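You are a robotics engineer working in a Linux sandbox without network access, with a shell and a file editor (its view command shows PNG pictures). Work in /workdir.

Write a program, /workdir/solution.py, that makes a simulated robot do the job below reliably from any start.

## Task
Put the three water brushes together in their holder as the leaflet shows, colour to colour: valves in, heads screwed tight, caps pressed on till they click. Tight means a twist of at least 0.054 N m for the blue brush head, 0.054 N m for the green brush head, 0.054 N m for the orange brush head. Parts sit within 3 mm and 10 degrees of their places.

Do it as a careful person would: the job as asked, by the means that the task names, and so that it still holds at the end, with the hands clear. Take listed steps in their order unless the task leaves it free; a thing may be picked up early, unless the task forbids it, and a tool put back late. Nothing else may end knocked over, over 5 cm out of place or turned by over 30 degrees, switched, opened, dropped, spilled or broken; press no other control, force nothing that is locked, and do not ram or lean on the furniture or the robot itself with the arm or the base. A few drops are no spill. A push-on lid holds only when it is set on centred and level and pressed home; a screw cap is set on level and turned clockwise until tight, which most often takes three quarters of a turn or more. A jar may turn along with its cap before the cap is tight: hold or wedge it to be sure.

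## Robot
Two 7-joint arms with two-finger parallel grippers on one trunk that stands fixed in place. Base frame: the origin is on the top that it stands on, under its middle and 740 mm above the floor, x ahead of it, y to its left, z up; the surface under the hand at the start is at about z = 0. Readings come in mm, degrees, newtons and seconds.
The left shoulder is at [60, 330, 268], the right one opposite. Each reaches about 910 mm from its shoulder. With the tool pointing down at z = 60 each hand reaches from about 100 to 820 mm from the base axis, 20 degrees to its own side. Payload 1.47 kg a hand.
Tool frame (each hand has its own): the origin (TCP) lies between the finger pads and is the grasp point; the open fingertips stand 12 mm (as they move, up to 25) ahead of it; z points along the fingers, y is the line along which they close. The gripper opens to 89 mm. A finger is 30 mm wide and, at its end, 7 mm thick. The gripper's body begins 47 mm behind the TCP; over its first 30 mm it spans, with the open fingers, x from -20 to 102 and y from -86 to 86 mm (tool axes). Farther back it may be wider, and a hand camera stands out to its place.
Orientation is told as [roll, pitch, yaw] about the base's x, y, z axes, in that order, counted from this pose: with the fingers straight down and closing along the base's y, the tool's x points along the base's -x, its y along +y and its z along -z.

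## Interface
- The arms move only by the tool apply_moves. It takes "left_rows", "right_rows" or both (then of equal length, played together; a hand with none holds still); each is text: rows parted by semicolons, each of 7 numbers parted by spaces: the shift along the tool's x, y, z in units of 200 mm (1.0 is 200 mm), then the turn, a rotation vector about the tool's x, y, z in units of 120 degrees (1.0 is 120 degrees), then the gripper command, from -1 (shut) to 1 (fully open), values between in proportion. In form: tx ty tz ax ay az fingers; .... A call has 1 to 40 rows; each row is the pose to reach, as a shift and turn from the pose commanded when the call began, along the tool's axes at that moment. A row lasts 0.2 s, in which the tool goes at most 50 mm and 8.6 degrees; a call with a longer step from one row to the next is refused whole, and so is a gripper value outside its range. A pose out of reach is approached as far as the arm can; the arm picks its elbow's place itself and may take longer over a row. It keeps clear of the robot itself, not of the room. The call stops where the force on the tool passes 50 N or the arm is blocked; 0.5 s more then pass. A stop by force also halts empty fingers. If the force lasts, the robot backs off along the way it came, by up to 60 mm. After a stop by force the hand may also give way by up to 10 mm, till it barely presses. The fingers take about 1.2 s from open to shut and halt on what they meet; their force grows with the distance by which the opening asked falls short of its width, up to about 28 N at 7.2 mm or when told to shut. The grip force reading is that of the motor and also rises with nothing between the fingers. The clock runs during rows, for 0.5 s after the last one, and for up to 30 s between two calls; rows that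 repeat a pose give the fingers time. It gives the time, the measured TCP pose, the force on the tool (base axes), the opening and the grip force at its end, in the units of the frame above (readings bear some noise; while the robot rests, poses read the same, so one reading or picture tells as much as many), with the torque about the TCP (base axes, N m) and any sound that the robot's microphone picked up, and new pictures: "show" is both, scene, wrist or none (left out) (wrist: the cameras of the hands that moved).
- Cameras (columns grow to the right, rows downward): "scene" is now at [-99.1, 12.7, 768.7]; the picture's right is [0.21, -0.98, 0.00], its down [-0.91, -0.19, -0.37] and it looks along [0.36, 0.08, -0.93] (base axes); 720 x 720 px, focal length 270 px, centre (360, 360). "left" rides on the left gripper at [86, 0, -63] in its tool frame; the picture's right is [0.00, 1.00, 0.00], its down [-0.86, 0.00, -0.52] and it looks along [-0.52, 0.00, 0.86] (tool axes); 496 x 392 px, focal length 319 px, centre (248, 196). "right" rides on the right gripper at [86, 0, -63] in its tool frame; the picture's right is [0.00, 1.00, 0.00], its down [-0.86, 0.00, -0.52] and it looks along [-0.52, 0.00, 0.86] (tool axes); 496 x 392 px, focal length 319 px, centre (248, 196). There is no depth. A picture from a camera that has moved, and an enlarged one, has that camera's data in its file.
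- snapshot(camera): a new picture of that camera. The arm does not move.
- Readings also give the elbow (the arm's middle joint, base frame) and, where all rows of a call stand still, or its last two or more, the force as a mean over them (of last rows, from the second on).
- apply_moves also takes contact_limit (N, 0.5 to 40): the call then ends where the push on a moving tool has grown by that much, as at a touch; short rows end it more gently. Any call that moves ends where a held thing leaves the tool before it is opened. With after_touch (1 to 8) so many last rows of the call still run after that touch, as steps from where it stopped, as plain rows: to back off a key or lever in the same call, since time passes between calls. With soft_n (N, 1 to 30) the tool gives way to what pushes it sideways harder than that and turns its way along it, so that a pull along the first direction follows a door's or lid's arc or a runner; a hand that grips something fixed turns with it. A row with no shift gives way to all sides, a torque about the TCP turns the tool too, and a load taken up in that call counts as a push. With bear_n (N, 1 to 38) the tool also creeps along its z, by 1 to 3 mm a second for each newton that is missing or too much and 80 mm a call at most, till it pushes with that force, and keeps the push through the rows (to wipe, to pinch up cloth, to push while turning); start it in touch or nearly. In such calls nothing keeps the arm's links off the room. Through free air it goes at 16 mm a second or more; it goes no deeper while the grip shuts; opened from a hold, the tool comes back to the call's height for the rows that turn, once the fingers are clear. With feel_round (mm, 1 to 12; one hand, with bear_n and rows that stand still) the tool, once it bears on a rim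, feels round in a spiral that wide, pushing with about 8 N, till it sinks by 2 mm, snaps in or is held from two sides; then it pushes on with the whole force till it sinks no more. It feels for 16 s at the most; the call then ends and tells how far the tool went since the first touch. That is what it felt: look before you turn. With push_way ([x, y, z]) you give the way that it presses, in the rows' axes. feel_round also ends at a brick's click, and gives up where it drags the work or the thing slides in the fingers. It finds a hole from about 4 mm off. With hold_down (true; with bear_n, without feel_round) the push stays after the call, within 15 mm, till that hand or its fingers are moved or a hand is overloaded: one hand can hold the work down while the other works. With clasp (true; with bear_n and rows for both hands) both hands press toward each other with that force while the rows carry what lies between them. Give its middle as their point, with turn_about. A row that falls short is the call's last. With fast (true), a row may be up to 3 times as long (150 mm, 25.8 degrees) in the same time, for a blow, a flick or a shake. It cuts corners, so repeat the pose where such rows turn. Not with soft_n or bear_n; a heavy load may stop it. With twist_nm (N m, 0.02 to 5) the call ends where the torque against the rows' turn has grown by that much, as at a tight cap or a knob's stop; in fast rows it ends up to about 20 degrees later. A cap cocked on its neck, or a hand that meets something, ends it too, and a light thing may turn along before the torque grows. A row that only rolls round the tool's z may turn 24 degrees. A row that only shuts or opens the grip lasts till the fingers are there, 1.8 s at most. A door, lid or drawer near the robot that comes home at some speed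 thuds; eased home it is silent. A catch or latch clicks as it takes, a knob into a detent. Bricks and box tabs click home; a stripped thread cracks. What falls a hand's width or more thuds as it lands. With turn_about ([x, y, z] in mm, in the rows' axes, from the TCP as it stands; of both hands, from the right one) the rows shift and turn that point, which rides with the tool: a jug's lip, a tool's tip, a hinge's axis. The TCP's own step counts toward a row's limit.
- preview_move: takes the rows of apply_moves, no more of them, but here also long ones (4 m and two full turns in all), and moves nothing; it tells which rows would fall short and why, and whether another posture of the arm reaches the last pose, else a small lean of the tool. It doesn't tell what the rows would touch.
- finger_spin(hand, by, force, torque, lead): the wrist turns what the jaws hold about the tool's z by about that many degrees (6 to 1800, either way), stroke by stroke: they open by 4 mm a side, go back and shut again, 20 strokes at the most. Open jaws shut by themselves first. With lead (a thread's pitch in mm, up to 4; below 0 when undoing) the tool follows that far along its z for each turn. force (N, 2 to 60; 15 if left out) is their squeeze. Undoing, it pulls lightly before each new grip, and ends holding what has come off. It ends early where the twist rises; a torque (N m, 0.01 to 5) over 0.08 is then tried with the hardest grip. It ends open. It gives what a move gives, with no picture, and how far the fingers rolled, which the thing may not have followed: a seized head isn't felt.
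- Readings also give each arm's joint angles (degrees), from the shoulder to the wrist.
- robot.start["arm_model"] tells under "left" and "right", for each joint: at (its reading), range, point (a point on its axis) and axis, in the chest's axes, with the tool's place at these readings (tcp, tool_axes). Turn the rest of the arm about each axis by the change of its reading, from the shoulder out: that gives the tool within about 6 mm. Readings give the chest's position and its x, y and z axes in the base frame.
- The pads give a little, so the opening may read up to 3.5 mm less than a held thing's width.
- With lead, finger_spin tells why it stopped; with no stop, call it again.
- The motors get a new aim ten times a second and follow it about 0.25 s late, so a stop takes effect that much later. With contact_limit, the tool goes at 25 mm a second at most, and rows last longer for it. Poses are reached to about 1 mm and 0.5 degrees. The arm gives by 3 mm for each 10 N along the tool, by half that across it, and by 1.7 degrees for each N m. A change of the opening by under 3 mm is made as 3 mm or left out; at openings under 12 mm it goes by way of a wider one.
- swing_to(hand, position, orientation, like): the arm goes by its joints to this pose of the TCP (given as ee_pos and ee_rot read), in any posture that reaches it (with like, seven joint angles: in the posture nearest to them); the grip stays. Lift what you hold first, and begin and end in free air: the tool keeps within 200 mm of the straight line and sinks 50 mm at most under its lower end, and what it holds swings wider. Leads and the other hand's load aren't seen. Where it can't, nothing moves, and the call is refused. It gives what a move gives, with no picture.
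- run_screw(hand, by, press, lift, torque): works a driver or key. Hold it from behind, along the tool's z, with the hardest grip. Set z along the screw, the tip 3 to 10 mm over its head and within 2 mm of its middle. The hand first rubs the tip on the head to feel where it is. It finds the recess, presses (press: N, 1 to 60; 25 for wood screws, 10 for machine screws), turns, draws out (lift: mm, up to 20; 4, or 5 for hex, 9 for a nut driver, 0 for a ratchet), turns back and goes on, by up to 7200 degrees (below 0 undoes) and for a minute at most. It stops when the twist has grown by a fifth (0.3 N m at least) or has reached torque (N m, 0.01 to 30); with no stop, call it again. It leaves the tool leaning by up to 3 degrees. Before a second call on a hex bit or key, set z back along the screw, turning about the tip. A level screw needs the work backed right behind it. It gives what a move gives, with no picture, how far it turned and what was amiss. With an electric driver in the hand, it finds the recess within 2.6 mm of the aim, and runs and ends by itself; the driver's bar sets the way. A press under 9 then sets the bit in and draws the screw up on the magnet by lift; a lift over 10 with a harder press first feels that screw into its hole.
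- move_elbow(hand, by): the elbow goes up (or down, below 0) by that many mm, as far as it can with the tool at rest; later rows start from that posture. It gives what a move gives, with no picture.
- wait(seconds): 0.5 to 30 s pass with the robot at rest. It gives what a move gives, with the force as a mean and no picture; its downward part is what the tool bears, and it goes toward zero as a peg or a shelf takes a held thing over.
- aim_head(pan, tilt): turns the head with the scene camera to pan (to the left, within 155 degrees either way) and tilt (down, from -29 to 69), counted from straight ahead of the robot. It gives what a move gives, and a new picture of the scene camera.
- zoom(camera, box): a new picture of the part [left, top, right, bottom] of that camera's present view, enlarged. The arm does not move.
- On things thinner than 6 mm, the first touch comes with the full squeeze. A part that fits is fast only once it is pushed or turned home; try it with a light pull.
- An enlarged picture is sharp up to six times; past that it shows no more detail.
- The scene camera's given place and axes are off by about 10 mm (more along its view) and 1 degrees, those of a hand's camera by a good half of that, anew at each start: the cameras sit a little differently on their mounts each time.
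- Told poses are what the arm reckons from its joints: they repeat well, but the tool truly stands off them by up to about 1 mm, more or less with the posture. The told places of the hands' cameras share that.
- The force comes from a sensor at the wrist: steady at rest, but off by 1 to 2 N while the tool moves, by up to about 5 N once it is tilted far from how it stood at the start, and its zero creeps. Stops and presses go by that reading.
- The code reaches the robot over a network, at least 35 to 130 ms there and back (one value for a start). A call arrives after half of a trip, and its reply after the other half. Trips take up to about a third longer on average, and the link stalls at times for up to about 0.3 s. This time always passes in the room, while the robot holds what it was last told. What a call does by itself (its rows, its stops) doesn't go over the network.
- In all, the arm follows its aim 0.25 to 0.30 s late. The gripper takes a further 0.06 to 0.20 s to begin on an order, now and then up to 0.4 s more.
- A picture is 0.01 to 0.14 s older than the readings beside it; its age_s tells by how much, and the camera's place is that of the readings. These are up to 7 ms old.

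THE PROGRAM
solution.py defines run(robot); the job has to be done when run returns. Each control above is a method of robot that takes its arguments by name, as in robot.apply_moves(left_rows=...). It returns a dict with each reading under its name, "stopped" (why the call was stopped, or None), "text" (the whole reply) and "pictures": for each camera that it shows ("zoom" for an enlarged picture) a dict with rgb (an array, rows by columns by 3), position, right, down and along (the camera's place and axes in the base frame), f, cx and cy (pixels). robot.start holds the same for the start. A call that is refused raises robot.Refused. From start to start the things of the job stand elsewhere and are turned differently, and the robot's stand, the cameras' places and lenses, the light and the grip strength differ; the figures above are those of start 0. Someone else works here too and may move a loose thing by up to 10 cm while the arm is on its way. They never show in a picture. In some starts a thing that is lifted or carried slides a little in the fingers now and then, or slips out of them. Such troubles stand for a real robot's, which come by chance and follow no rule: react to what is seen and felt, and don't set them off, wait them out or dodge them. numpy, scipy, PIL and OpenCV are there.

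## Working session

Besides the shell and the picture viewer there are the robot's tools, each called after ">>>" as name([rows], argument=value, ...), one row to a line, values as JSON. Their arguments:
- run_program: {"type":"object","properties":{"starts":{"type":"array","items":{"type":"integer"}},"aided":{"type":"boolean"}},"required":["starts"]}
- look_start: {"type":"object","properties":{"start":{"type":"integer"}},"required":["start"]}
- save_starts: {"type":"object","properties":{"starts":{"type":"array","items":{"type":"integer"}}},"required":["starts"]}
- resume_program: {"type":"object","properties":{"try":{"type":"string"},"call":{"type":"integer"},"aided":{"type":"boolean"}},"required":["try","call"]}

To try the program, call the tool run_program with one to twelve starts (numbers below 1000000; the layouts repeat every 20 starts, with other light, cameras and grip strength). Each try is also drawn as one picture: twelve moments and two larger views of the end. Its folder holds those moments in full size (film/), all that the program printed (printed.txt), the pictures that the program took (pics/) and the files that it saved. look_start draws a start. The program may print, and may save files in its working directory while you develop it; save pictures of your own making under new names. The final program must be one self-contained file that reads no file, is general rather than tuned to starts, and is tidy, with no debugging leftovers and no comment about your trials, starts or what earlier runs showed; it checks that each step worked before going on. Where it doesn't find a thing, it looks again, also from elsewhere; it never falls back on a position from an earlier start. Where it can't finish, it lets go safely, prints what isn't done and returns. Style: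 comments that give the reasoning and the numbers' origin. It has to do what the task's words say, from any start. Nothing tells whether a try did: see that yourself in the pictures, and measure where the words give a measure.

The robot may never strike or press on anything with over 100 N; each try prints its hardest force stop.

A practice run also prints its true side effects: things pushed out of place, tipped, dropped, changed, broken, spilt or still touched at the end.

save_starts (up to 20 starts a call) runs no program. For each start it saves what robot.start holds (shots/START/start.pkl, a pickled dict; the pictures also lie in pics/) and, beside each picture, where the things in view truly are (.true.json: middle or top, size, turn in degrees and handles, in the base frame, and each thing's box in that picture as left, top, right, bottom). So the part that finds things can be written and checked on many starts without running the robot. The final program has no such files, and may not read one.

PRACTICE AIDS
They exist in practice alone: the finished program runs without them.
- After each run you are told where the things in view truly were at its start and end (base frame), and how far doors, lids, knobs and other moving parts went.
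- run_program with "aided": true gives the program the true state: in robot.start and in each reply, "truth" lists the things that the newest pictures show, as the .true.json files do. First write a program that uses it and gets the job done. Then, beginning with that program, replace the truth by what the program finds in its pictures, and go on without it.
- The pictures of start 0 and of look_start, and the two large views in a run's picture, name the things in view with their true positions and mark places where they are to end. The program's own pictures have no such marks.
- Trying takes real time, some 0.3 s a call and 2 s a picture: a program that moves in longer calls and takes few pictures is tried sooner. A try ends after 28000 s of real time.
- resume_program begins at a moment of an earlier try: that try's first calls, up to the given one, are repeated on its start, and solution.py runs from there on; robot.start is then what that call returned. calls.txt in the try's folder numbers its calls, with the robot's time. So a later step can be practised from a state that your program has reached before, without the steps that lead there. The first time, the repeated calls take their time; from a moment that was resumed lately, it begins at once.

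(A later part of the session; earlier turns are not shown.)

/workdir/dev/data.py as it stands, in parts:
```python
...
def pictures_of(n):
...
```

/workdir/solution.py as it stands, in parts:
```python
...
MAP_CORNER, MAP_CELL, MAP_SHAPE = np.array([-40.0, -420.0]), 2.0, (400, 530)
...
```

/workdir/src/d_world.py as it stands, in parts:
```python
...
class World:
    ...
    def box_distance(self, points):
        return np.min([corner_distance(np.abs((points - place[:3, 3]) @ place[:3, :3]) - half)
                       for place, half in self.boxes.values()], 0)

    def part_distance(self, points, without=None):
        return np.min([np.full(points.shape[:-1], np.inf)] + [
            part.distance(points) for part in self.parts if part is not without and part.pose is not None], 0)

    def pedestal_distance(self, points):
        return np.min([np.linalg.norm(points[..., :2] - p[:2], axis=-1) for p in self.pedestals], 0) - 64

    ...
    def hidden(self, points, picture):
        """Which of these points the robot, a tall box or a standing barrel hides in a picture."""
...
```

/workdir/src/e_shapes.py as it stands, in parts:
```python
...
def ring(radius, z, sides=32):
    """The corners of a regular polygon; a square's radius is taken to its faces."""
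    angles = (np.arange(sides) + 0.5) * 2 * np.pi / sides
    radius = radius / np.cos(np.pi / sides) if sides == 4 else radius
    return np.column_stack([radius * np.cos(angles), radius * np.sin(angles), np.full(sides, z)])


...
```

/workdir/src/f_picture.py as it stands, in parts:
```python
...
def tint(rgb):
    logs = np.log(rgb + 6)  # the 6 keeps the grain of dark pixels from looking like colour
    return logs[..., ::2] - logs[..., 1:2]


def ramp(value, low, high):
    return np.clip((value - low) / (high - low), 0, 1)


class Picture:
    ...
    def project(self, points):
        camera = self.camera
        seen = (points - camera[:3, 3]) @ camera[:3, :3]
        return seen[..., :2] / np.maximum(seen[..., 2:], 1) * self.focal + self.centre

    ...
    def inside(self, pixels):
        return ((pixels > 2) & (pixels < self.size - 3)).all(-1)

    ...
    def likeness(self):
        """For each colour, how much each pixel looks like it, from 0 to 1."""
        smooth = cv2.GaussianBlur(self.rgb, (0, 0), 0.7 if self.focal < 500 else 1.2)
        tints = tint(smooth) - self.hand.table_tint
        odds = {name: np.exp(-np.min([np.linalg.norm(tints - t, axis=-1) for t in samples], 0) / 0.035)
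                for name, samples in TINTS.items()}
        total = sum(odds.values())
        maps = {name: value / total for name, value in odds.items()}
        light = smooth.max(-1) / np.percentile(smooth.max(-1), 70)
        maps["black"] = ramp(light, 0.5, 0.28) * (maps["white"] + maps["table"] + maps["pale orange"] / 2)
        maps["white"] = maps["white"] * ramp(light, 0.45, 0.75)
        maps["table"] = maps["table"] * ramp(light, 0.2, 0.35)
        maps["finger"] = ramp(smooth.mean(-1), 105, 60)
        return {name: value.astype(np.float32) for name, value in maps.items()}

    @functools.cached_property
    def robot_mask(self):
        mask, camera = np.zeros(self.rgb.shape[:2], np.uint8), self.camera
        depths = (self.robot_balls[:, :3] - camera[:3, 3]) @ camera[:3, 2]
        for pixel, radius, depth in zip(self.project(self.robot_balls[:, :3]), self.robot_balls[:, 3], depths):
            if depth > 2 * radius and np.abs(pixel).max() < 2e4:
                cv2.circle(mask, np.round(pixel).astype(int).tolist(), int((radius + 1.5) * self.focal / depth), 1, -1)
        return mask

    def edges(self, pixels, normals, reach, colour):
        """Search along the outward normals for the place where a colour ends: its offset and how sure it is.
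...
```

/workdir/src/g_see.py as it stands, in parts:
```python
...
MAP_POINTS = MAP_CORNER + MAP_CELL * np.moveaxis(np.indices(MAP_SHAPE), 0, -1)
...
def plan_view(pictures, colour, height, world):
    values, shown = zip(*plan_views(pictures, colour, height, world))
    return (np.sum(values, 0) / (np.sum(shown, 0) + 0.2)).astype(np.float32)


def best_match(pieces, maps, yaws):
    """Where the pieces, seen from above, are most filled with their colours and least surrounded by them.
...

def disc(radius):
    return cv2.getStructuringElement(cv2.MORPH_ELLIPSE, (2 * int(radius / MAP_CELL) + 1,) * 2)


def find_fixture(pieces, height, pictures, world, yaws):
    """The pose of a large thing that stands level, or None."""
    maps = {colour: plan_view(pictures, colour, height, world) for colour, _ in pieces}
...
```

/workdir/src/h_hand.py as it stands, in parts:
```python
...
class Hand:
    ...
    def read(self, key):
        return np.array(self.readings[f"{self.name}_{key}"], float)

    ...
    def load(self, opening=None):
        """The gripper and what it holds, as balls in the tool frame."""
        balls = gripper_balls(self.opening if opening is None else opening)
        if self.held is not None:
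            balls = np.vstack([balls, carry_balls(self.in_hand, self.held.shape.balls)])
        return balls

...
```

```bash
cd /workdir; cat src/h_hand.py; cat build.sh dev/harness.py dev/data.py dev/s1.py dev/t4.py
```

```text
# ---------------------------------------------------------------------------------------------------
# Moving and looking with one hand
# ---------------------------------------------------------------------------------------------------

class Hand:
    """One arm with its gripper and camera. Both hands share the dict of the latest readings."""

    def __init__(self, robot, name, readings, world):
        self.robot, self.name, self.readings, self.world = robot, name, readings, world
        self.arm = Arm(robot.start, name)
        self.other = None
        self.order = FULL_OPENING  # the opening that was asked for last
        self.held, self.in_hand = None, None  # the part in the fingers, and its pose in the tool frame
        self.camera_error = np.eye(4)  # the camera's true pose in its told frame
        self.table_tint = np.zeros(2, np.float32)

    def read(self, key):
        return np.array(self.readings[f"{self.name}_{key}"], float)

    @property
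    def tool(self):
        return pose(Rotation.from_euler("xyz", self.read("ee_rot"), degrees=True).as_matrix() @ TOOL_DOWN,
                    self.read("ee_pos"))

    @property
    def q(self):
        return np.radians(self.read("joint angles"))

    @property
    def opening(self):
        return float(self.read("grip_width"))

    def call(self, method, may_stop=False, **arguments):
        """One order to the robot; a refusal, or a stop that was not asked for, is a setback."""
        try:
            reply = getattr(self.robot, method)(**arguments)
        except self.robot.Refused as refusal:
            raise Setback(f"the robot refused {method}: {refusal}") from None
        self.readings.update(reply)
        if reply.get("stopped") and not may_stop:
            raise Setback(reply["stopped"])
        return reply

    # Checking postures

    def load(self, opening=None):
        """The gripper and what it holds, as balls in the tool frame."""
        balls = gripper_balls(self.opening if opening is None else opening)
        if self.held is not None:
            balls = np.vstack([balls, carry_balls(self.in_hand, self.held.shape.balls)])
        return balls

    def body(self):
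        tool, upper, lower = self.arm.balls(self.q[None])
        return np.vstack([upper[0], lower[0], carry_balls(tool[0], thinned(self.load()))])

    def occluders(self):
        """What of the robot may stand in this hand's pictures: its fingers, its pedestal, the other arm."""
        fingers = gripper_balls(self.opening)
        return np.vstack([carry_balls(self.tool, fingers[fingers[:, 3] < 20]), self.body()[:4], self.other.body()])

    def link_room(self, q, load):
        """How far the links stay from the room, and the whole arm from itself and from the other arm."""
        tool, upper, lower = self.arm.balls(q)
        gripper = carry_balls(tool, thinned(load))
        room = self.world.clearance(lower)
        # The upper arm stands on the table and can meet nothing low; only the walls count for it.
        room = np.minimum(room, (self.world.walls - upper[..., :2] - upper[..., 3:]).min((1, 2)))
        moving = np.concatenate([upper[:, 4:], lower, gripper], 1)
        room = np.minimum(room, gap_between(moving, self.other.body()) - 10)
        # The balls of neighbouring links overlap by up to 25 mm where the links themselves are clear.
        own = np.minimum(gap_between(gripper, upper), gap_between(lower[:, -6:], upper) + 10)
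        own = np.minimum(own, gap_between(gripper[:, gripper[0, :, 3] < 40], lower[:, :10]) + 10)
        return np.where(own < 0, own, room)

    def room(self, q):
        """The clearance of the whole arm, with what it holds, in these postures."""
        load = self.load()
        return np.minimum(self.link_room(q, load),
                          self.world.clearance(carry_balls(self.arm.forward(q)[0], load), self.held))

    def postures(self, poses, load):
        """The easiest posture from which straight moves lead through all these poses, and its cost."""
        start, reached = self.arm.solve(poses[0], self.arm.seeds(poses[0]))
        start = q = start[reached]
        cost = np.zeros(len(q))
        for goal in poses:
            if np.isinf(cost).all():
                return None, np.inf
            after, reached = self.arm.solve(goal, q, rounds=8)
            room = self.link_room(after, load)
            strain = self.arm.strain(after) + np.maximum(0, 1 - room / 30) * 2
            # Joints that race during a short move betray a singular posture.
            strain += np.maximum(0, np.abs(after - q).max(1) - 0.45) * 6
            cost, q = np.maximum(cost, np.where(reached & (room > 0), strain, np.inf)), after
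        return (None, np.inf) if np.isinf(cost).all() else (start[cost.argmin()], cost.min())

    # Moving

    def line(self, goal, step=40.0, rest=0, **options):
        """Go straight to a pose; rest is a number of rows in which the arm settles there."""
        way = inverse(self.tool) @ goal
        move, spin = way[:3, 3], rotation_vector(way)
        count = int(np.clip(np.ceil(max(np.linalg.norm(move) / step, np.linalg.norm(spin) / 8)), 1, 40 - rest))
        shares = np.minimum(np.arange(1, count + rest + 1) / count, 1)
        rows = ";".join(" ".join(f"{v:.5f}" for v in (*move * t / 200, *spin * t / 120,
                                                       2 * self.order / FULL_OPENING - 1)) for t in shares)
        reply = self.call("apply_moves", may_stop=bool(options), **{f"{self.name}_rows": rows}, **options)
        if not options and np.linalg.norm(self.tool[:3, 3] - goal[:3, 3]) > 5:
            raise Setback("the arm fell short of its aim")
        return reply

    def settle(self, goal, within=0.15):
        """Poses are reached to about 1 mm but read to 0.1 mm, so small corrections do better."""
        for _ in range(4):
            self.line(goal, rest=2)
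            miss = inverse(self.tool) @ goal
            if np.linalg.norm(miss[:3, 3]) < within and np.linalg.norm(rotation_vector(miss)) < 0.4:
                break

    def grip(self, opening):
        self.order = float(np.clip(opening, 0, FULL_OPENING))
        self.call("apply_moves", **{f"{self.name}_rows": f"0 0 0 0 0 0 {2 * self.order / FULL_OPENING - 1:.4f}"})

    def route(self, goal):
        """Postures that lead to the goal by straight lines in joint space, with room to spare."""
        ends = np.array([self.q, goal])
        wanted = min(25.0, self.room(ends).min() - 1)  # swing_to ends about 3 degrees off the posture asked

        def clear(a, b):
            return self.room(np.linspace(a, b, 3 + int(np.abs(a - b).max() / 0.07))).min() >= wanted

        if clear(*ends):
            return [goal]
        tools = self.arm.forward(ends)[0]
        raised = [self.arm.solve(shift(z=z) @ tools, ends)[0] for z in (70, 160, 260)]
        scatter = np.random.default_rng(0).normal(0, 0.45, (60, 7))
        vias = np.vstack(raised + [r.mean(0) for r in raised] + [raised[1].mean(0) + scatter])
        vias = vias[np.isfinite(self.arm.strain(vias)) & (self.room(vias) >= wanted)]
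        firsts, lasts = [v for v in vias if clear(ends[0], v)], [v for v in vias if clear(v, goal)]
        pairs = sorted(itertools.product(firsts, lasts),
                       key=lambda pair: np.linalg.norm(np.diff([ends[0], *pair, goal], axis=0), axis=1).sum())
        for first, last in pairs[:150]:
            if clear(first, last):
                return [first, last, goal]
        raise Setback("there is no clear way for the arm")

    def travel(self, goal):
        """Swing to a posture, in pieces so short that the arm keeps to the way that was checked."""
        for via in self.route(goal):
            change = np.abs(via - self.q) * (1, 1, 1, 1, 1, 1, 0.4)
            if change.max() < 0.01:
                continue
            for q in np.linspace(self.q, via, 2 + int(change.max() / 1.1))[1:]:
                tool = self.arm.forward(q[None])[0][0]
                angles = Rotation.from_matrix(tool[:3, :3] @ TOOL_DOWN).as_euler("xyz", degrees=True)
                self.call("swing_to", hand=self.name, position=tool[:3, 3].tolist(),
                          orientation=angles.tolist(), like=np.degrees(q).tolist())

    def park(self):
        """Stand high in front of the own shoulder, where the other arm does not need to come."""
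        side = np.sign(self.arm.shoulder[1])
        goal = frame(self.arm.shoulder * (1, 1, 0) + (250, 10 * side, 480), -UP, (1, 0, 0))
        if np.linalg.norm(self.tool[:3, 3] - goal[:3, 3]) > 20:
            q, reached = self.arm.solve(goal, self.arm.seeds(goal))
            self.travel(q[np.where(reached, self.arm.strain(q), np.inf).argmin()])

    # Looking

    def viewpoint(self, eye, target):
        """A posture that puts the camera at eye and aims it at target, and its cost."""
        load, best = self.load(), (None, np.inf)
        for azimuth in range(0, 360, 30):
            tool = frame(eye, np.subtract(target, eye), heading(azimuth)) @ inverse(CAMERA_MOUNT)
            if self.world.clearance(carry_balls(tool, load)) > 10:
                q, cost = self.postures([tool], load)
                if q is not None:
                    cost += 0.15 * np.abs(q - self.q).sum() + 2 * (1 + tool[2, 2])
                    best = min(best, (q, cost), key=lambda option: option[1])
        return best

    def picture(self, around=None):
        """A picture; given some points, an enlarged one that shows them all."""
        if around is None:
            return Picture(self.call("snapshot", camera=self.name)["pictures"][self.name], self)
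        whole = self.robot.start["pictures"][self.name]
        size = np.array(whole["rgb"].shape[1::-1])
        seen = carry(inverse(self.tool @ CAMERA_MOUNT @ self.camera_error), around)
        pixels = seen[:, :2] / np.maximum(seen[:, 2:], 1) * whole["f"] + size / 2
        half = size / 2 * np.clip((np.ptp(pixels, axis=0) / size).max(), 1 / 6, 1)  # sharp up to six times
        middle = np.clip((pixels.min(0) + pixels.max(0)) / 2, half, size - half)
        box = np.round([*(middle - half), *(middle + half)]).tolist()
        return Picture(self.call("zoom", camera=self.name, box=box)["pictures"]["zoom"], self)

#!/bin/bash
# build.sh final | dev [RUN CALL]
cd /workdir
if [ "$1" = final ]; then cat src/*.py > solution.py; else
 if [ -n "$2" ]; then R="('/workdir/runs/$2/calls.pkl',$3)"; else R=None; fi
 (cat src/*.py $EXTRA; echo "REPLAY=$R"; cat dev/harness.py) > solution.py; fi
python -m py_compile solution.py

# ======== dev harness (not part of the final program) ========
import pickle as _pk, sys as _sys, time as _time, os as _os, traceback as _tb
_job = run
def _short(v):
    if isinstance(v,str): return v if len(v)<60 else '%d rows, last %s'%(v.count(';')+1,v.split(';')[-1])
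    if isinstance(v,(list,tuple)): return [round(x,1) for x in v]
    return v
class _Rec:
    def __init__(s,robot,replay=None):
        s._r=robot; s.Refused=robot.Refused; s.n=0; s.replay=replay or []; s.truth={}; s.f=open('calls.pkl','wb')
        s.start=s.replay[0][2] if s.replay else robot.start
        s._keep('start',{},s.start)
    def _keep(s,name,kw,rep):
        r=rep
        if isinstance(rep,dict):
            for t in rep.get('truth') or []: s.truth[t['name']]=t
            r=dict(rep); r['pictures']={k:{a:(cv2.imencode('.png',b)[1] if a=='rgb' else b) for a,b in p.items()} for k,p in (rep.get('pictures') or {}).items()}
        _pk.dump((name,kw,r),s.f); s.f.flush()
    def __getattr__(s,name):
        def f(**kw):
            s.n+=1
            try:
                if s.n<len(s.replay):
                    nm,k0,rep=s.replay[s.n]
                    if nm!=name: print('REPLAY MISMATCH',s.n,nm,name); raise SystemExit
                    if isinstance(rep,str): raise s.Refused(rep)
                else: rep=getattr(s._r,name)(**kw)
            except s.Refused as e:
                s._keep(name,kw,str(e)); print('  #%d %s REFUSED %s'%(s.n,name,e)); raise
            s._keep(name,kw,rep)
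            h=kw.get('hand') or kw.get('camera') or ('left' if 'left_rows' in kw else 'right')
            if name in('snapshot','zoom'): print('  #%d %s %s'%(s.n,name,h))
            else:
                extra=[l for l in rep['text'].split('\n') if not l.startswith(('stopped','t:','left_','right_','chest','left joints','right joints','head pan','truth'))]
                print('  #%d t%.0f %s %s'%(s.n,rep['t'],name[:6],h[0]),rep[h+'_ee_pos'],rep[h+'_ee_rot'],'F',rep[h+'_contact_force'],'Tz',rep[h+'_torque'][2],'w',rep[h+'_grip_width'],'q',[round(x) for x in rep[h+'_joint angles']],
                      {k:_short(v) for k,v in kw.items() if k not in('hand','position','orientation','left_rows','right_rows','push_way')} or '',(rep['stopped'] or '')[:140],extra or '')
            return rep
        return f
def load_calls(path,upto=None):
    out=[]
    with open(path,'rb') as f:
        while upto is None or len(out)<=upto:
            try: c=_pk.load(f)
            except Exception: break
            if isinstance(c[2],dict):
                for p in c[2]['pictures'].values(): p['rgb']=cv2.imdecode(p['rgb'],1)
            out.append(c)
    return out
def run(robot):
    out=_sys.stdout; _sys.stdout=open('log.txt','w',buffering=1); t0=_time.process_time()
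    global REC
    REC=_Rec(robot,load_calls(*REPLAY) if REPLAY else None)
    try: _job(REC)
    except Exception: _tb.print_exc(file=_sys.stdout)
    print('cpu',round(_time.process_time()-t0)); _sys.stdout.flush()
    out.write(''.join([l for l in open('log.txt') if not l.startswith('  ')][-3:])[-400:]); _sys.stdout=out
import glob,pickle,numpy as np,cv2,os
SRC=''.join(open(f).read() for f in sorted(glob.glob('/workdir/src/*.py')))
exec(SRC)
np.set_printoptions(precision=2,suppress=True,linewidth=190)
def load_calls(path):
    out=[]
    with open(path,'rb') as f:
        while True:
            try: c=pickle.load(f)
            except Exception: break
            if isinstance(c[2],dict):
                for p in c[2]['pictures'].values(): p['rgb']=cv2.imdecode(p['rgb'],1)
            out.append(c)
    return out
def survey(n):
    C=load_calls(f'/workdir/runs/0{13 if n<10 else 14}_start{n}/calls.pkl'); wide=[];zoom=[];truth={}; rd=dict(C[0][2])
    for name,kw,r in C:
        if not isinstance(r,dict): continue
        rd.update(r)
        for t in r.get('truth') or []: truth[(t['name'],*np.round(np.array(t['centre'][:2])/1))]=t
        if name=='snapshot': wide.append((kw['camera'],r['pictures'][kw['camera']],dict(rd)))
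        if name=='zoom': zoom.append((kw['camera'],r['pictures']['zoom'],dict(rd)))
    T=[]
    for t in truth.values():
        if not any(u['name']==t['name'] and np.linalg.norm(np.subtract(u['centre'],t['centre']))<9 for u in T): T.append(t)
    return C[0][2],wide,zoom,T

class FakeRobot:
    def __init__(s,start): s.start=start
def rig(start):
    rd=dict(start); world=World(); r=FakeRobot(start)
    L,R=[Hand(r,n,rd,world) for n in('left','right')]; L.other,R.other=R,L; world.pedestals=[L.arm.shoulder,R.arm.shoulder]
    return rd,world,{'left':L,'right':R}
def pictures_of(n):
    st,wide,zoom,T=survey(n); rd,world,H=rig(st); W=[];Z=[]
    for out,src in((W,wide),(Z,zoom)):
        for h,p,r in src: rd.update(r); out.append(Picture(p,H[h]))
    for h in H.values():
        own=[p for p in W if p.hand is h]
        g=np.dstack([MAP_POINTS,np.zeros(MAP_SHAPE)])[50:210:4,75:435:4]
        h.table_tint=np.median(np.vstack([tint(p.sample(p.rgb,p.project(g)))[p.inside(p.project(g))] for p in own]),0)
        calibrate(h,own)
    return world,H,W,Z,T
class Picture:
    def __init__(self, data, hand): pass
def run(robot):
    readings=dict(robot.start); world=World()
    L,R=hands=[Hand(robot,n,readings,world) for n in('left','right')]; L.other,R.other=R,L
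    world.walls=np.max([world.walls]+[(h.body()[:,:2]+h.body()[:,3:]).max(0)+15 for h in hands],0)
    R.park(); done={}
    for h,stations in((L,[(380,340),(370,170)]),(R,[(370,30),(380,-140)])):
        if h is R: L.park()
        for x,y in stations:
            for tx in (440,210):
                q,c=h.viewpoint(np.array([x,y,410.]),(tx,y,0))
                if q is None: print('none',x,y,tx); continue
                h.travel(q); h.picture()
                for t in list(readings['truth']):
                    if not any(k in t['name'] for k in('barrel','valve','head','cap')): continue
                    c=np.array(t['centre']); key=(t['name'],*np.round(c[:2]/8)); v=carry(inverse(h.tool@CAMERA_MOUNT),[c])[0]; u=v[:2]/v[2]*319
                    if abs(u[0])>200 or not -160<u[1]<(150 if abs(u[0])<100 else 50) or abs(c[1]-y)>215: continue
                    if y in done.setdefault(key,[]): continue
                    done[key].append(y); r=max(t['size'])/2+12
                    h.picture(c+r*np.vstack([np.eye(3)[:2],-np.eye(3)[:2],[[.7,.7,0],[-.7,.7,0],[.7,-.7,0],[-.7,-.7,0]]]))
exec(open('/workdir/dev/data.py').read())
import time,sys
def one(n):
    t0=time.time(); world,H,W,Z,T=pictures_of(n); out=[]
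    hp=find_fixture(PATCHES,39.5,W,world,range(0,360,6)); add_holder(world,hp)
    bp=find_fixture(BOARD,7,W,world,range(0,180,6))
    tb=[t for t in T if t['name']=='peg board'][0]
    res=[calibrate(h,[p for p in W if p.hand is h],[(outline_of(PATCHES),hp)]+([(outline_of(BOARD),bp)] if bp is not None else []),world.hidden) for h in H.values()]
    hp=fit(outline_of(PATCHES),hp,W,(3,3,.3,.1,.1,2),(2,1.5),world.hidden)[0]; add_holder(world,hp)
    if bp is not None: bp=fit(outline_of(BOARD),bp,W,(3,3,.3,.1,.1,2),(2,1.5),world.hidden)[0]; add_board(world,bp,W)
    map_table(world,W,world.pedestals)
    f=lambda P:np.r_[P[:3,3],rotation_vector(P)[2]]
    out.append(f"{n} hold {f(hp)} L-R {f(res[0][0])-f(res[1][0])} board {None if bp is None else f(bp)-np.r_[tb['centre'],tb['yaw']+90]} walls {world.walls} rot {[rotation_vector(h.camera_error) for h in H.values()]} {time.time()-t0:.0f}s")
    for kind in('barrel','head','cap','valve'):
        for c in COLOURS:
            part=Part(kind,c); cs=candidates(part,W,world)
            if not cs: out.append(f'   {part} NONE'); continue
            part.pose=cs[0][1]; world.parts.append(part)
            e=min(np.linalg.norm(part.middle[:2]-t['centre'][:2]) for t in T if kind in t['name'] and (c in t['name'] or kind=='valve'))
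            far=[s for s,P in cs if np.linalg.norm(P[:2,3]-part.pose[:2,3])>60]
            if e>6 or cs[0][0]<.3 or (kind!='valve' or c=='blue') and far and far[0]>cs[0][0]*.6: out.append(f'   {part} err {e:.0f} {np.array([s for s,_ in cs])}')
    pickle.dump((world,{k:(h.camera_error,h.table_tint) for k,h in H.items()}),open(f'/tmp/w{n}.pkl','wb'))
    return '\n'.join(out)
if __name__=='__main__':
    from multiprocessing import Pool
    cv2.setNumThreads(1)
    for r in Pool(2).imap(one,eval(sys.argv[1])): print(r,flush=True)
```

View /workdir/start0/pics/000_scene.png

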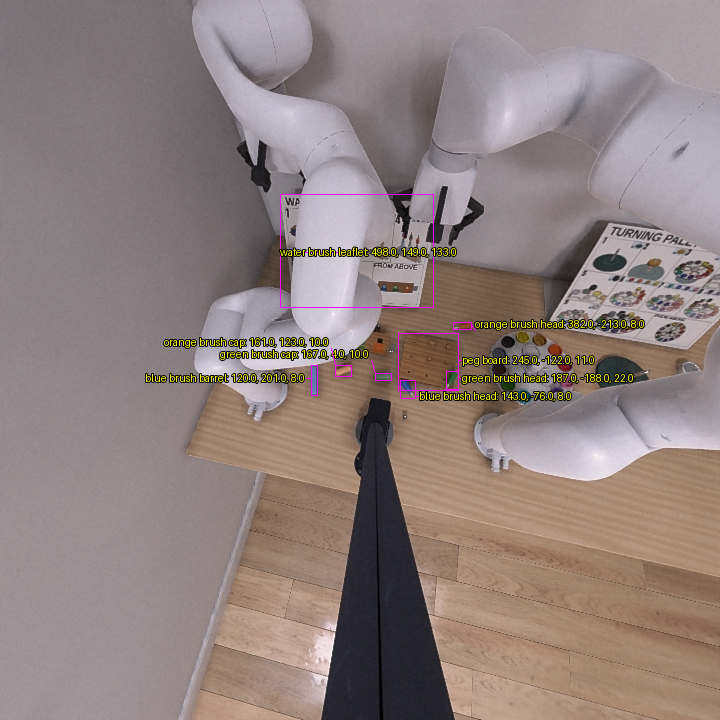

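```bash
cd /workdir; cat > dev/t5.py <<'E'
exec(open('/workdir/dev/data.py').read())
import sys
def loadw(n):
    world,H,W,Z,T=pictures_of(n); w,cal=pickle.load(open(f'/tmp/w{n}.pkl','rb'))
    world.__dict__.update(w.__dict__)
    for k,h in H.items(): h.camera_error,h.table_tint=cal[k]
    return world,H,W,Z,T
if __name__=='__main__':
  ims=[]
  for n in eval(sys.argv[1]):
    world,H,W,Z,T=loadw(n)
    v=plan_view(W,'black',13,world)
    im=np.dstack([v*255]*3).clip(0,255).astype(np.uint8)
    im[...,0]=np.maximum(im[...,0],(world.clutter<0)*90)
    for t in T:
        if 'valve' in t['name']:
            c=((np.array(t['centre'][:2])-MAP_CORNER)/MAP_CELL).astype(int); cv2.circle(im,(int(c[1]),int(c[0])),9,(0,255,0),1); print(n,t)
    ims.append(cv2.resize(im[::-1,::-1],None,fx=1.4,fy=1.4))
  cv2.imwrite('pics/m.png',np.vstack([np.hstack(ims[:2]),np.hstack(ims[2:4])]))
E
ls /tmp/w*.pkl | wc -l; python dev/t5.py "[0,1,2,3]"
```

```text
20
0 {'name': 'flow valve', 'centre': [326.0, 46.0, 9.0], 'size': [12.0, 12.0, 18.0], 'yaw': -53.0, 'tilt': 0, 'foot_top_z': [0.0, 18.0]}
0 {'name': 'flow valve', 'centre': [79.0, -19.0, 9.0], 'size': [12.0, 12.0, 18.0], 'yaw': 126.0, 'tilt': 0, 'foot_top_z': [0.0, 18.0]}
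0 {'name': 'flow valve', 'centre': [61.0, -76.0, 9.0], 'size': [12.0, 12.0, 18.0], 'yaw': -156.0, 'tilt': 0, 'foot_top_z': [0.0, 18.0]}
1 {'name': 'flow valve', 'centre': [354.0, 45.0, 9.0], 'size': [12.0, 12.0, 18.0], 'yaw': 38.0, 'tilt': 0, 'foot_top_z': [0.0, 18.0]}
1 {'name': 'flow valve', 'centre': [387.0, 74.0, 9.0], 'size': [12.0, 12.0, 18.0], 'yaw': 41.0, 'tilt': 0, 'foot_top_z': [0.0, 18.0]}
1 {'name': 'flow valve', 'centre': [448.0, 27.0, 9.0], 'size': [12.0, 12.0, 18.0], 'yaw': 66.0, 'tilt': 0, 'foot_top_z': [0.0, 18.0]}
2 {'name': 'flow valve', 'centre': [311.0, 284.0, 9.0], 'size': [12.0, 12.0, 18.0], 'yaw': -79.0, 'tilt': 0, 'foot_top_z': [0.0, 18.0]}
2 {'name': 'flow valve', 'centre': [451.0, 10.0, 9.0], 'size': [12.0, 12.0, 18.0], 'yaw': -153.0, 'tilt': 0, 'foot_top_z': [0.0, 18.0]}
2 {'name': 'flow valve', 'centre': [297.0, 157.0, 9.0], 'size': [12.0, 12.0, 18.0], 'yaw': -159.0, 'tilt': 0, 'foot_top_z': [0.0, 18.0]}
3 {'name': 'flow valve', 'centre': [125.0, -71.0, 9.0], 'size': [12.0, 12.0, 18.0], 'yaw': 113.0, 'tilt': 0, 'foot_top_z': [0.0, 18.0]}
3 {'name': 'flow valve', 'centre': [441.0, -99.0, 9.0], 'size': [12.0, 12.0, 18.0], 'yaw': 78.0, 'tilt': 0, 'foot_top_z': [0.0, 18.0]}
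3 {'name': 'flow valve', 'centre': [177.0, 71.0, 9.0], 'size': [12.0, 12.0, 18.0], 'yaw': -27.0, 'tilt': 0, 'foot_top_z': [0.0, 18.0]}
```

View /workdir/pics/m.png

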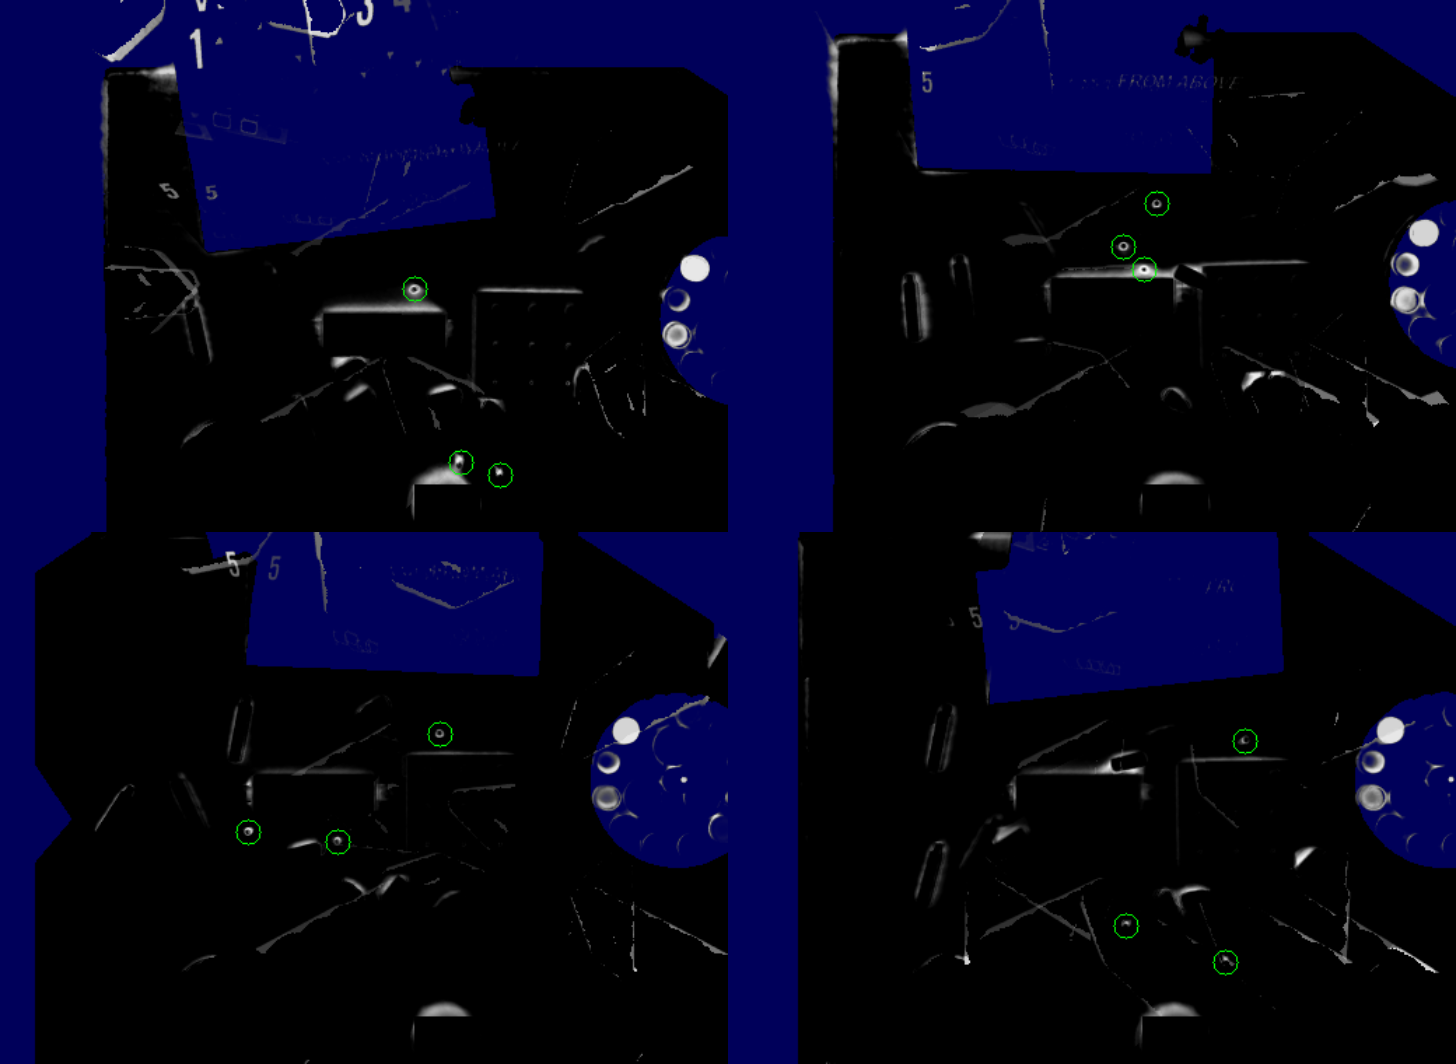

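```bash
cd /workdir; cat > dev/t6.py <<'E'
exec(open('/workdir/dev/t5.py').read().split("if __name__")[0])
rows=[]
for n in eval(sys.argv[1]):
    world,H,W,Z,T=loadw(n)
    for t in T:
        if 'valve' not in t['name']: continue
        c=np.array([t['centre']]); row=[]
        for p in W:
            u=p.project(c)[0]
            if p.inside(u) and not world.hidden(c+[0,0,6],p)[0]:
                row.append(cv2.resize(cv2.getRectSubPix(p.rgb,(32,32),tuple(u.tolist())),(96,96),interpolation=cv2.INTER_CUBIC))
        row=(row+[np.zeros((96,96,3))]*5)[:4]
        z=[p for p in Z if np.abs(p.project(c)[0]-p.size/2).max()<60]
        row.append(cv2.resize(cv2.getRectSubPix(z[0].rgb,(200,200),tuple(z[0].project(c)[0].tolist())),(96,96)) if z else np.zeros((96,96,3)))
        rows.append(np.hstack(row))
k=(len(rows)+2)//3; rows+=[rows[0]*0]*(3*k-len(rows))
cv2.imwrite('pics/m.png',np.vstack([np.hstack(rows[3*i:3*i+3]) for i in range(k)]).clip(0,255).astype(np.uint8)[...,::-1])
E
python dev/t6.py "range(0,12)"
```

```text
(no output)
```

View /workdir/pics/m.png

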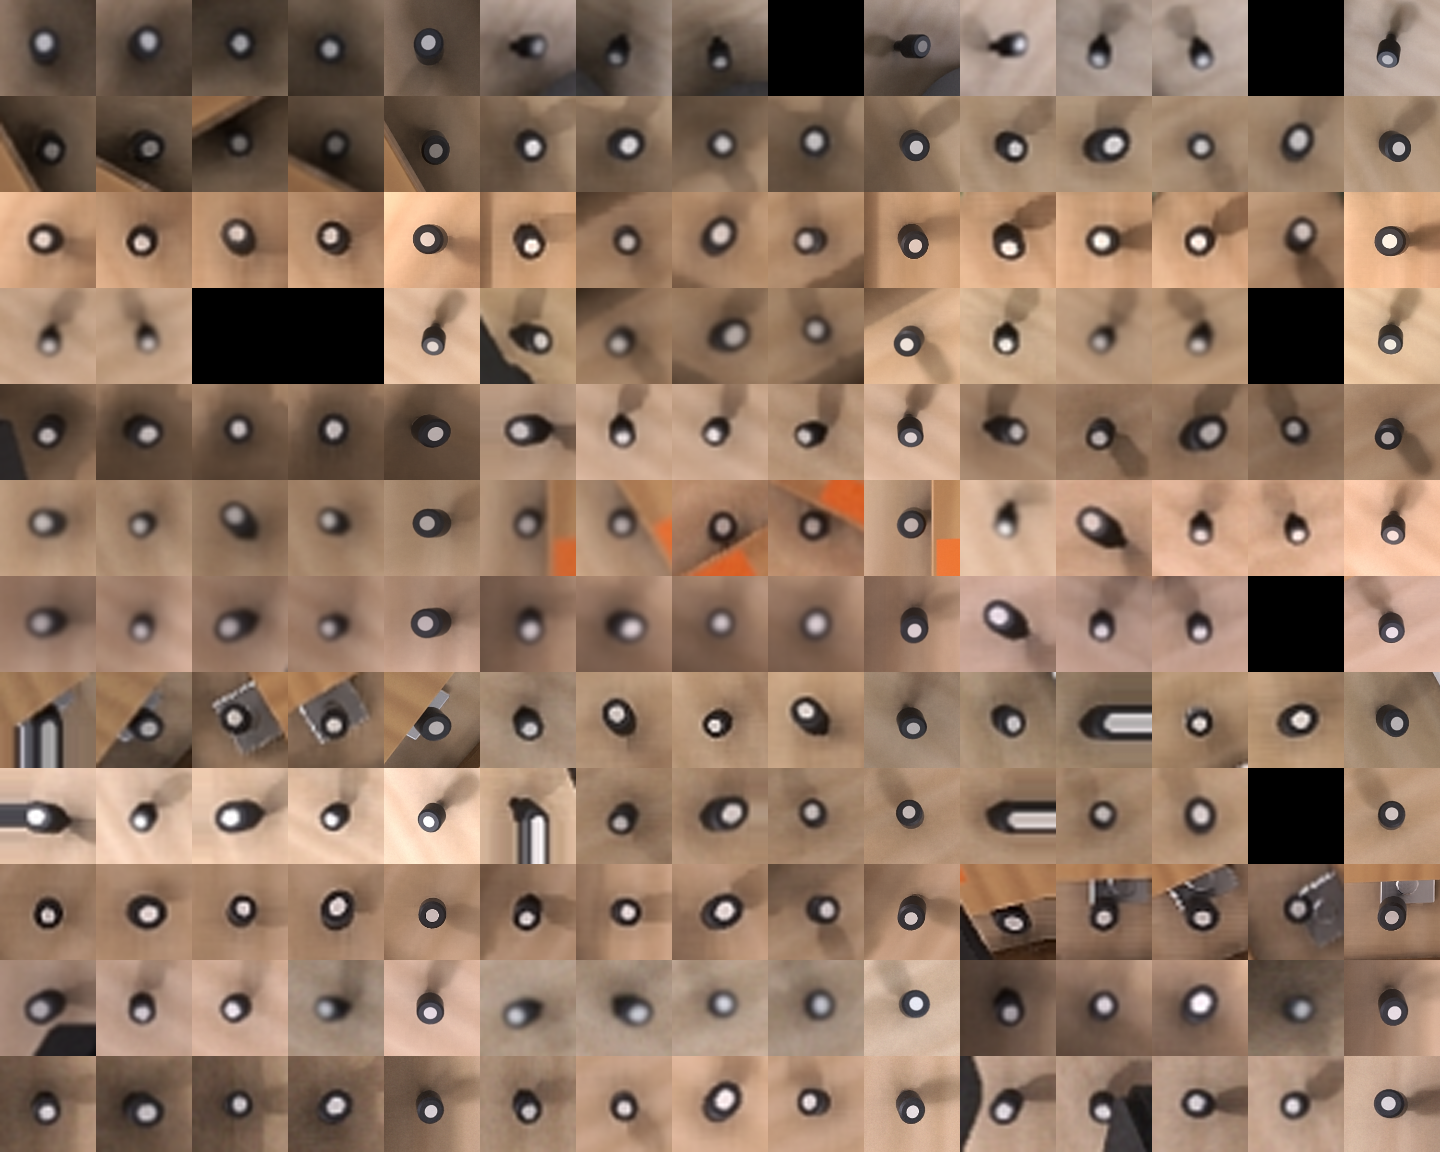

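```bash
cd /workdir; cat > dev/t7.py <<'E'
exec(open('/workdir/dev/t5.py').read().split("if __name__")[0])
ims=[]
for n,k in ((1,1),(3,6),(6,5)):
    world,H,W,Z,T=loadw(n); p=W[k]
    im=p.rgb.astype(np.uint8).copy(); cs,_=cv2.findContours(p.robot_mask,cv2.RETR_LIST,cv2.CHAIN_APPROX_NONE); cv2.drawContours(im,cs,-1,(255,0,0),1)
    sm=cv2.GaussianBlur(p.rgb,(0,0),.7); t=tint(sm)-p.hand.table_tint
    neutral=ramp((t[...,1]-t[...,0])/.35,0,1.5)
    L=np.log(p.rgb[...,2]+6); el=lambda d:cv2.getStructuringElement(cv2.MORPH_ELLIPSE,(d,d))
    op=cv2.morphologyEx(L,cv2.MORPH_OPEN,el(7)); dot=L-op; dark=cv2.morphologyEx(op,cv2.MORPH_CLOSE,el(19))-op
    g=lambda v:np.dstack([np.clip(v,0,1)*255]*3).astype(np.uint8)
    ims.append(np.hstack([im,g(neutral),g(np.minimum(dot,dark*1.5))]))
cv2.imwrite('pics/m.png',np.vstack(ims)[...,::-1])
E
python dev/t7.py
```

```text
(no output)
```

View /workdir/pics/m.png

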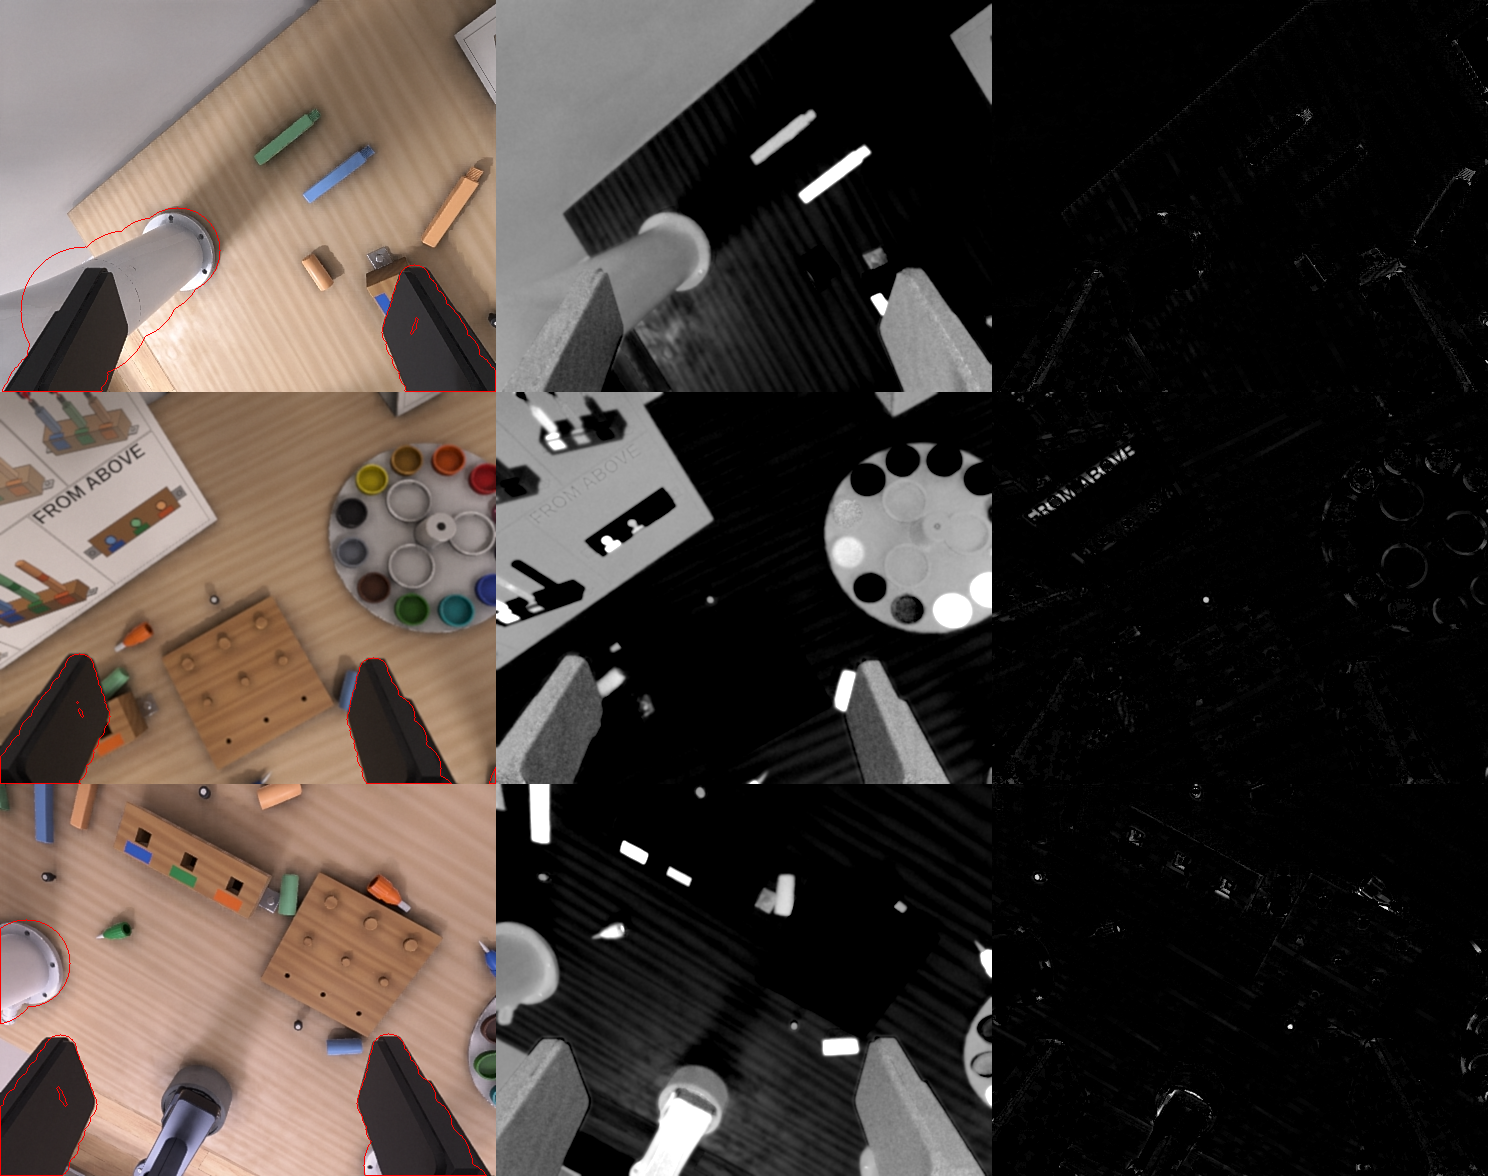

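```bash
cd /workdir; python - <<'E'
s=open('src/f_picture.py').read()
s=s.replace('''        maps["black"] = ramp(light, 0.5, 0.28) * (maps["white"] + maps["table"] + maps["pale orange"] / 2)
''','''        # A shadow on wood is as dark as a valve, but keeps the wood's tint.
        maps["black"] = ramp(light, 0.75, 0.45) * ramp(tints[..., 1] - tints[..., 0], 0.05, 0.2)
''')
s=s.replace('''        maps["finger"] = ramp(smooth.mean(-1), 105, 60)
''','''        maps["finger"] = ramp(smooth.mean(-1), 105, 60)
        # From afar a standing valve is a white dot about 5 pixels wide in a dark ring about 10 wide.
        level = np.log(self.rgb[..., 2] + 6)
        undotted = cv2.morphologyEx(level, cv2.MORPH_OPEN, disc(3))
        ringed = np.minimum(level - undotted, 1.5 * cv2.morphologyEx(undotted, cv2.MORPH_BLACKHAT, disc(9)))
        maps["dot"] = cv2.dilate(ramp(ringed, 0.15, 0.6), disc(2))
''')
s=s.replace('''class Picture:
''','''def disc(radius):
    return cv2.getStructuringElement(cv2.MORPH_ELLIPSE, (2 * int(radius) + 1,) * 2)


class Picture:
''')
s=s.replace('''        return mask

    def edges''','''        return cv2.dilate(mask, disc(5))

    def edges''')
open('src/f_picture.py','w').write(s)
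s=open('src/g_see.py').read()
s=s.replace('''def disc(radius):
    return cv2.getStructuringElement(cv2.MORPH_ELLIPSE, (2 * int(radius / MAP_CELL) + 1,) * 2)


''','')
for r in (8,2,6,26,16): s=s.replace(f'disc({r})',f'disc({r} / MAP_CELL)')
open('src/g_see.py','w').write(s)
E
cat > dev/t8.py <<'E'
exec(open('/workdir/dev/t5.py').read().split("if __name__")[0])
def one(n):
    world,H,W,Z,T=loadw(n); world.parts=[p for p in world.parts if p.kind!='valve']
    tv=np.array([t['centre'] for t in T if 'valve' in t['name']]); out=f'{n} '
    for key in('dot','black'):
      found=[]
      for ground in(0,14):
        h=ground+(18 if key=='dot' else 11); points=np.dstack([MAP_POINTS,np.full(MAP_SHAPE,h)])
        v=plan_view(W,key,h,world)
        free=(world.clutter>2)&(world.box_distance(points)>2)&(world.pedestal_distance(points)>0)&(world.part_distance(points)>2)
        sc,_=best_match([(key,ring(4 if key=='dot' else 6,0))],{key:v},[0])
        sc*=free*(ground==0 or world.box_distance(points*(1,1,0)+(0,0,7))<0)
        for _ in range(5):
            cell=np.unravel_index(sc.argmax(),MAP_SHAPE); found.append((sc[cell],np.linalg.norm(tv[:,:2]-MAP_POINTS[cell],axis=1).min(),ground,MAP_POINTS[cell]))
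            sc[np.linalg.norm(MAP_POINTS-MAP_POINTS[cell],axis=-1)<11]=0
      found.sort(key=lambda e:-e[0])
      out+=f' | {key}({len(tv)}) '+' '.join(f'{s:.2f}:{e:.0f}{"b" if g else ""}' for s,e,g,_ in found[:5])
    return out
from multiprocessing import Pool
cv2.setNumThreads(1)
for r in Pool(2).imap(one,eval(sys.argv[1])): print(r,flush=True)
E
time python dev/t8.py "range(20)"
```

```text
0  | dot(3) 0.67:1 0.57:0 0.54:1 0.51:198b 0.44:339 | black(3) 0.53:30 0.52:97b 0.52:41 0.51:3 0.47:154
1  | dot(3) 0.85:1 0.84:1 0.70:1 0.59:229 0.46:350 | black(3) 0.64:244 0.55:437 0.54:306 0.52:304 0.47:308
2  | dot(3) 0.88:1 0.86:1 0.81:2 0.42:132 0.42:381 | black(3) 0.53:291 0.51:405 0.50:285 0.43:59 0.42:298
3  | dot(3) 0.76:1 0.71:1 0.61:1 0.34:193 0.26:238 | black(3) 0.56:486 0.55:102 0.50:106 0.49:111 0.47:94
4  | dot(3) 0.79:2 0.78:1 0.77:2 0.57:248 0.39:299 | black(3) 0.55:252 0.49:242 0.41:262 0.39:425 0.39:58
5  | dot(3) 0.79:2 0.73:2 0.63:3 0.58:300 0.34:313 | black(3) 0.55:113 0.52:122 0.44:131 0.38:105 0.37:523
6  | dot(3) 0.83:0 0.53:0 0.48:187 0.44:232 0.41:344 | black(3) 0.53:153 0.51:77 0.50:159 0.47:148 0.45:424
7  | dot(3) 0.86:1 0.86:1 0.70:1 0.55:291 0.54:296 | black(3) 0.52:182 0.46:465 0.45:6 0.45:182 0.44:184
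8  | dot(3) 0.88:1 0.84:0 0.83:1 0.53:136 0.43:133 | black(3) 0.53:277 0.51:267 0.41:288 0.36:463 0.36:189
9  | dot(3) 0.84:1 0.83:1 0.74:1 0.64:76 0.52:72 | black(3) 0.53:308 0.50:309 0.49:5 0.43:307 0.41:397
10  | dot(3) 0.81:0 0.77:2 0.47:1 0.37:95 0.20:148 | black(3) 0.53:305 0.51:315 0.45:296 0.37:478 0.37:108
11  | dot(3) 0.87:1 0.84:1 0.76:1 0.58:101 0.45:105 | black(3) 0.55:305 0.51:86 0.49:298 0.44:313 0.38:456
12  | dot(3) 0.92:1 0.81:1 0.73:1 0.46:29 0.45:124 | black(3) 0.51:316 0.48:276 0.43:165 0.43:290 0.43:323
13  | dot(3) 0.86:1 0.86:2 0.83:1 0.64:241 0.49:130 | black(3) 0.54:290 0.52:417 0.51:289 0.50:282 0.47:155
14  | dot(3) 0.82:1 0.81:2 0.69:1 0.34:316 0.32:295 | black(3) 0.53:158 0.50:305 0.49:146 0.48:303 0.48:169
15  | dot(3) 0.92:1 0.82:2 0.82:1 0.48:231 0.38:301 | black(3) 0.53:465 0.51:315 0.46:518 0.45:313 0.45:317
16  | dot(3) 0.89:1 0.88:2 0.86:1 0.44:47 0.43:31 | black(3) 0.56:280 0.53:274 0.51:299 0.49:68 0.44:286
17  | dot(3) 0.92:2 0.86:2 0.85:1 0.35:380 0.31:244 | black(3) 0.54:138 0.53:480 0.50:144 0.45:134 0.41:466
18  | dot(3) 0.82:1 0.79:0 0.76:1 0.58:302 0.58:396 | black(3) 0.49:192 0.46:188 0.39:197 0.37:333 0.36:708
19  | dot(3) 0.91:2 0.88:2 0.79:1 0.38:251 0.26:356 | black(3) 0.54:228 0.49:223 0.48:505 0.47:233 0.45:503
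real	1m4.818s
user	2m4.837s
sys	0m2.010s
```

```bash
cd /workdir; sed -i 's/undotted = cv2.morphologyEx(level, cv2.MORPH_OPEN, disc(3))/undotted = cv2.morphologyEx(level, cv2.MORPH_OPEN, disc(4))/; s/cv2.MORPH_BLACKHAT, disc(9)/cv2.MORPH_BLACKHAT, disc(11)/' src/f_picture.py; python dev/t8.py "[0,5,6,9,10,13]" | cut -d'|' -f1,2; python dev/t5.py "[1,6,9,13]" >/dev/null
```

```text
0  | dot(3) 0.90:0 0.76:1 0.73:1 0.55:165 0.45:389 
5  | dot(3) 0.88:2 0.79:2 0.65:3 0.57:300 0.36:286 
6  | dot(3) 0.87:0 0.75:0 0.62:0 0.55:233 0.52:189 
9  | dot(3) 0.82:1 0.82:1 0.70:1 0.61:75 0.55:138 
10  | dot(3) 0.89:0 0.81:2 0.60:1 0.46:153 0.43:95 
13  | dot(3) 0.90:2 0.86:1 0.82:1 0.51:130 0.51:240 
```

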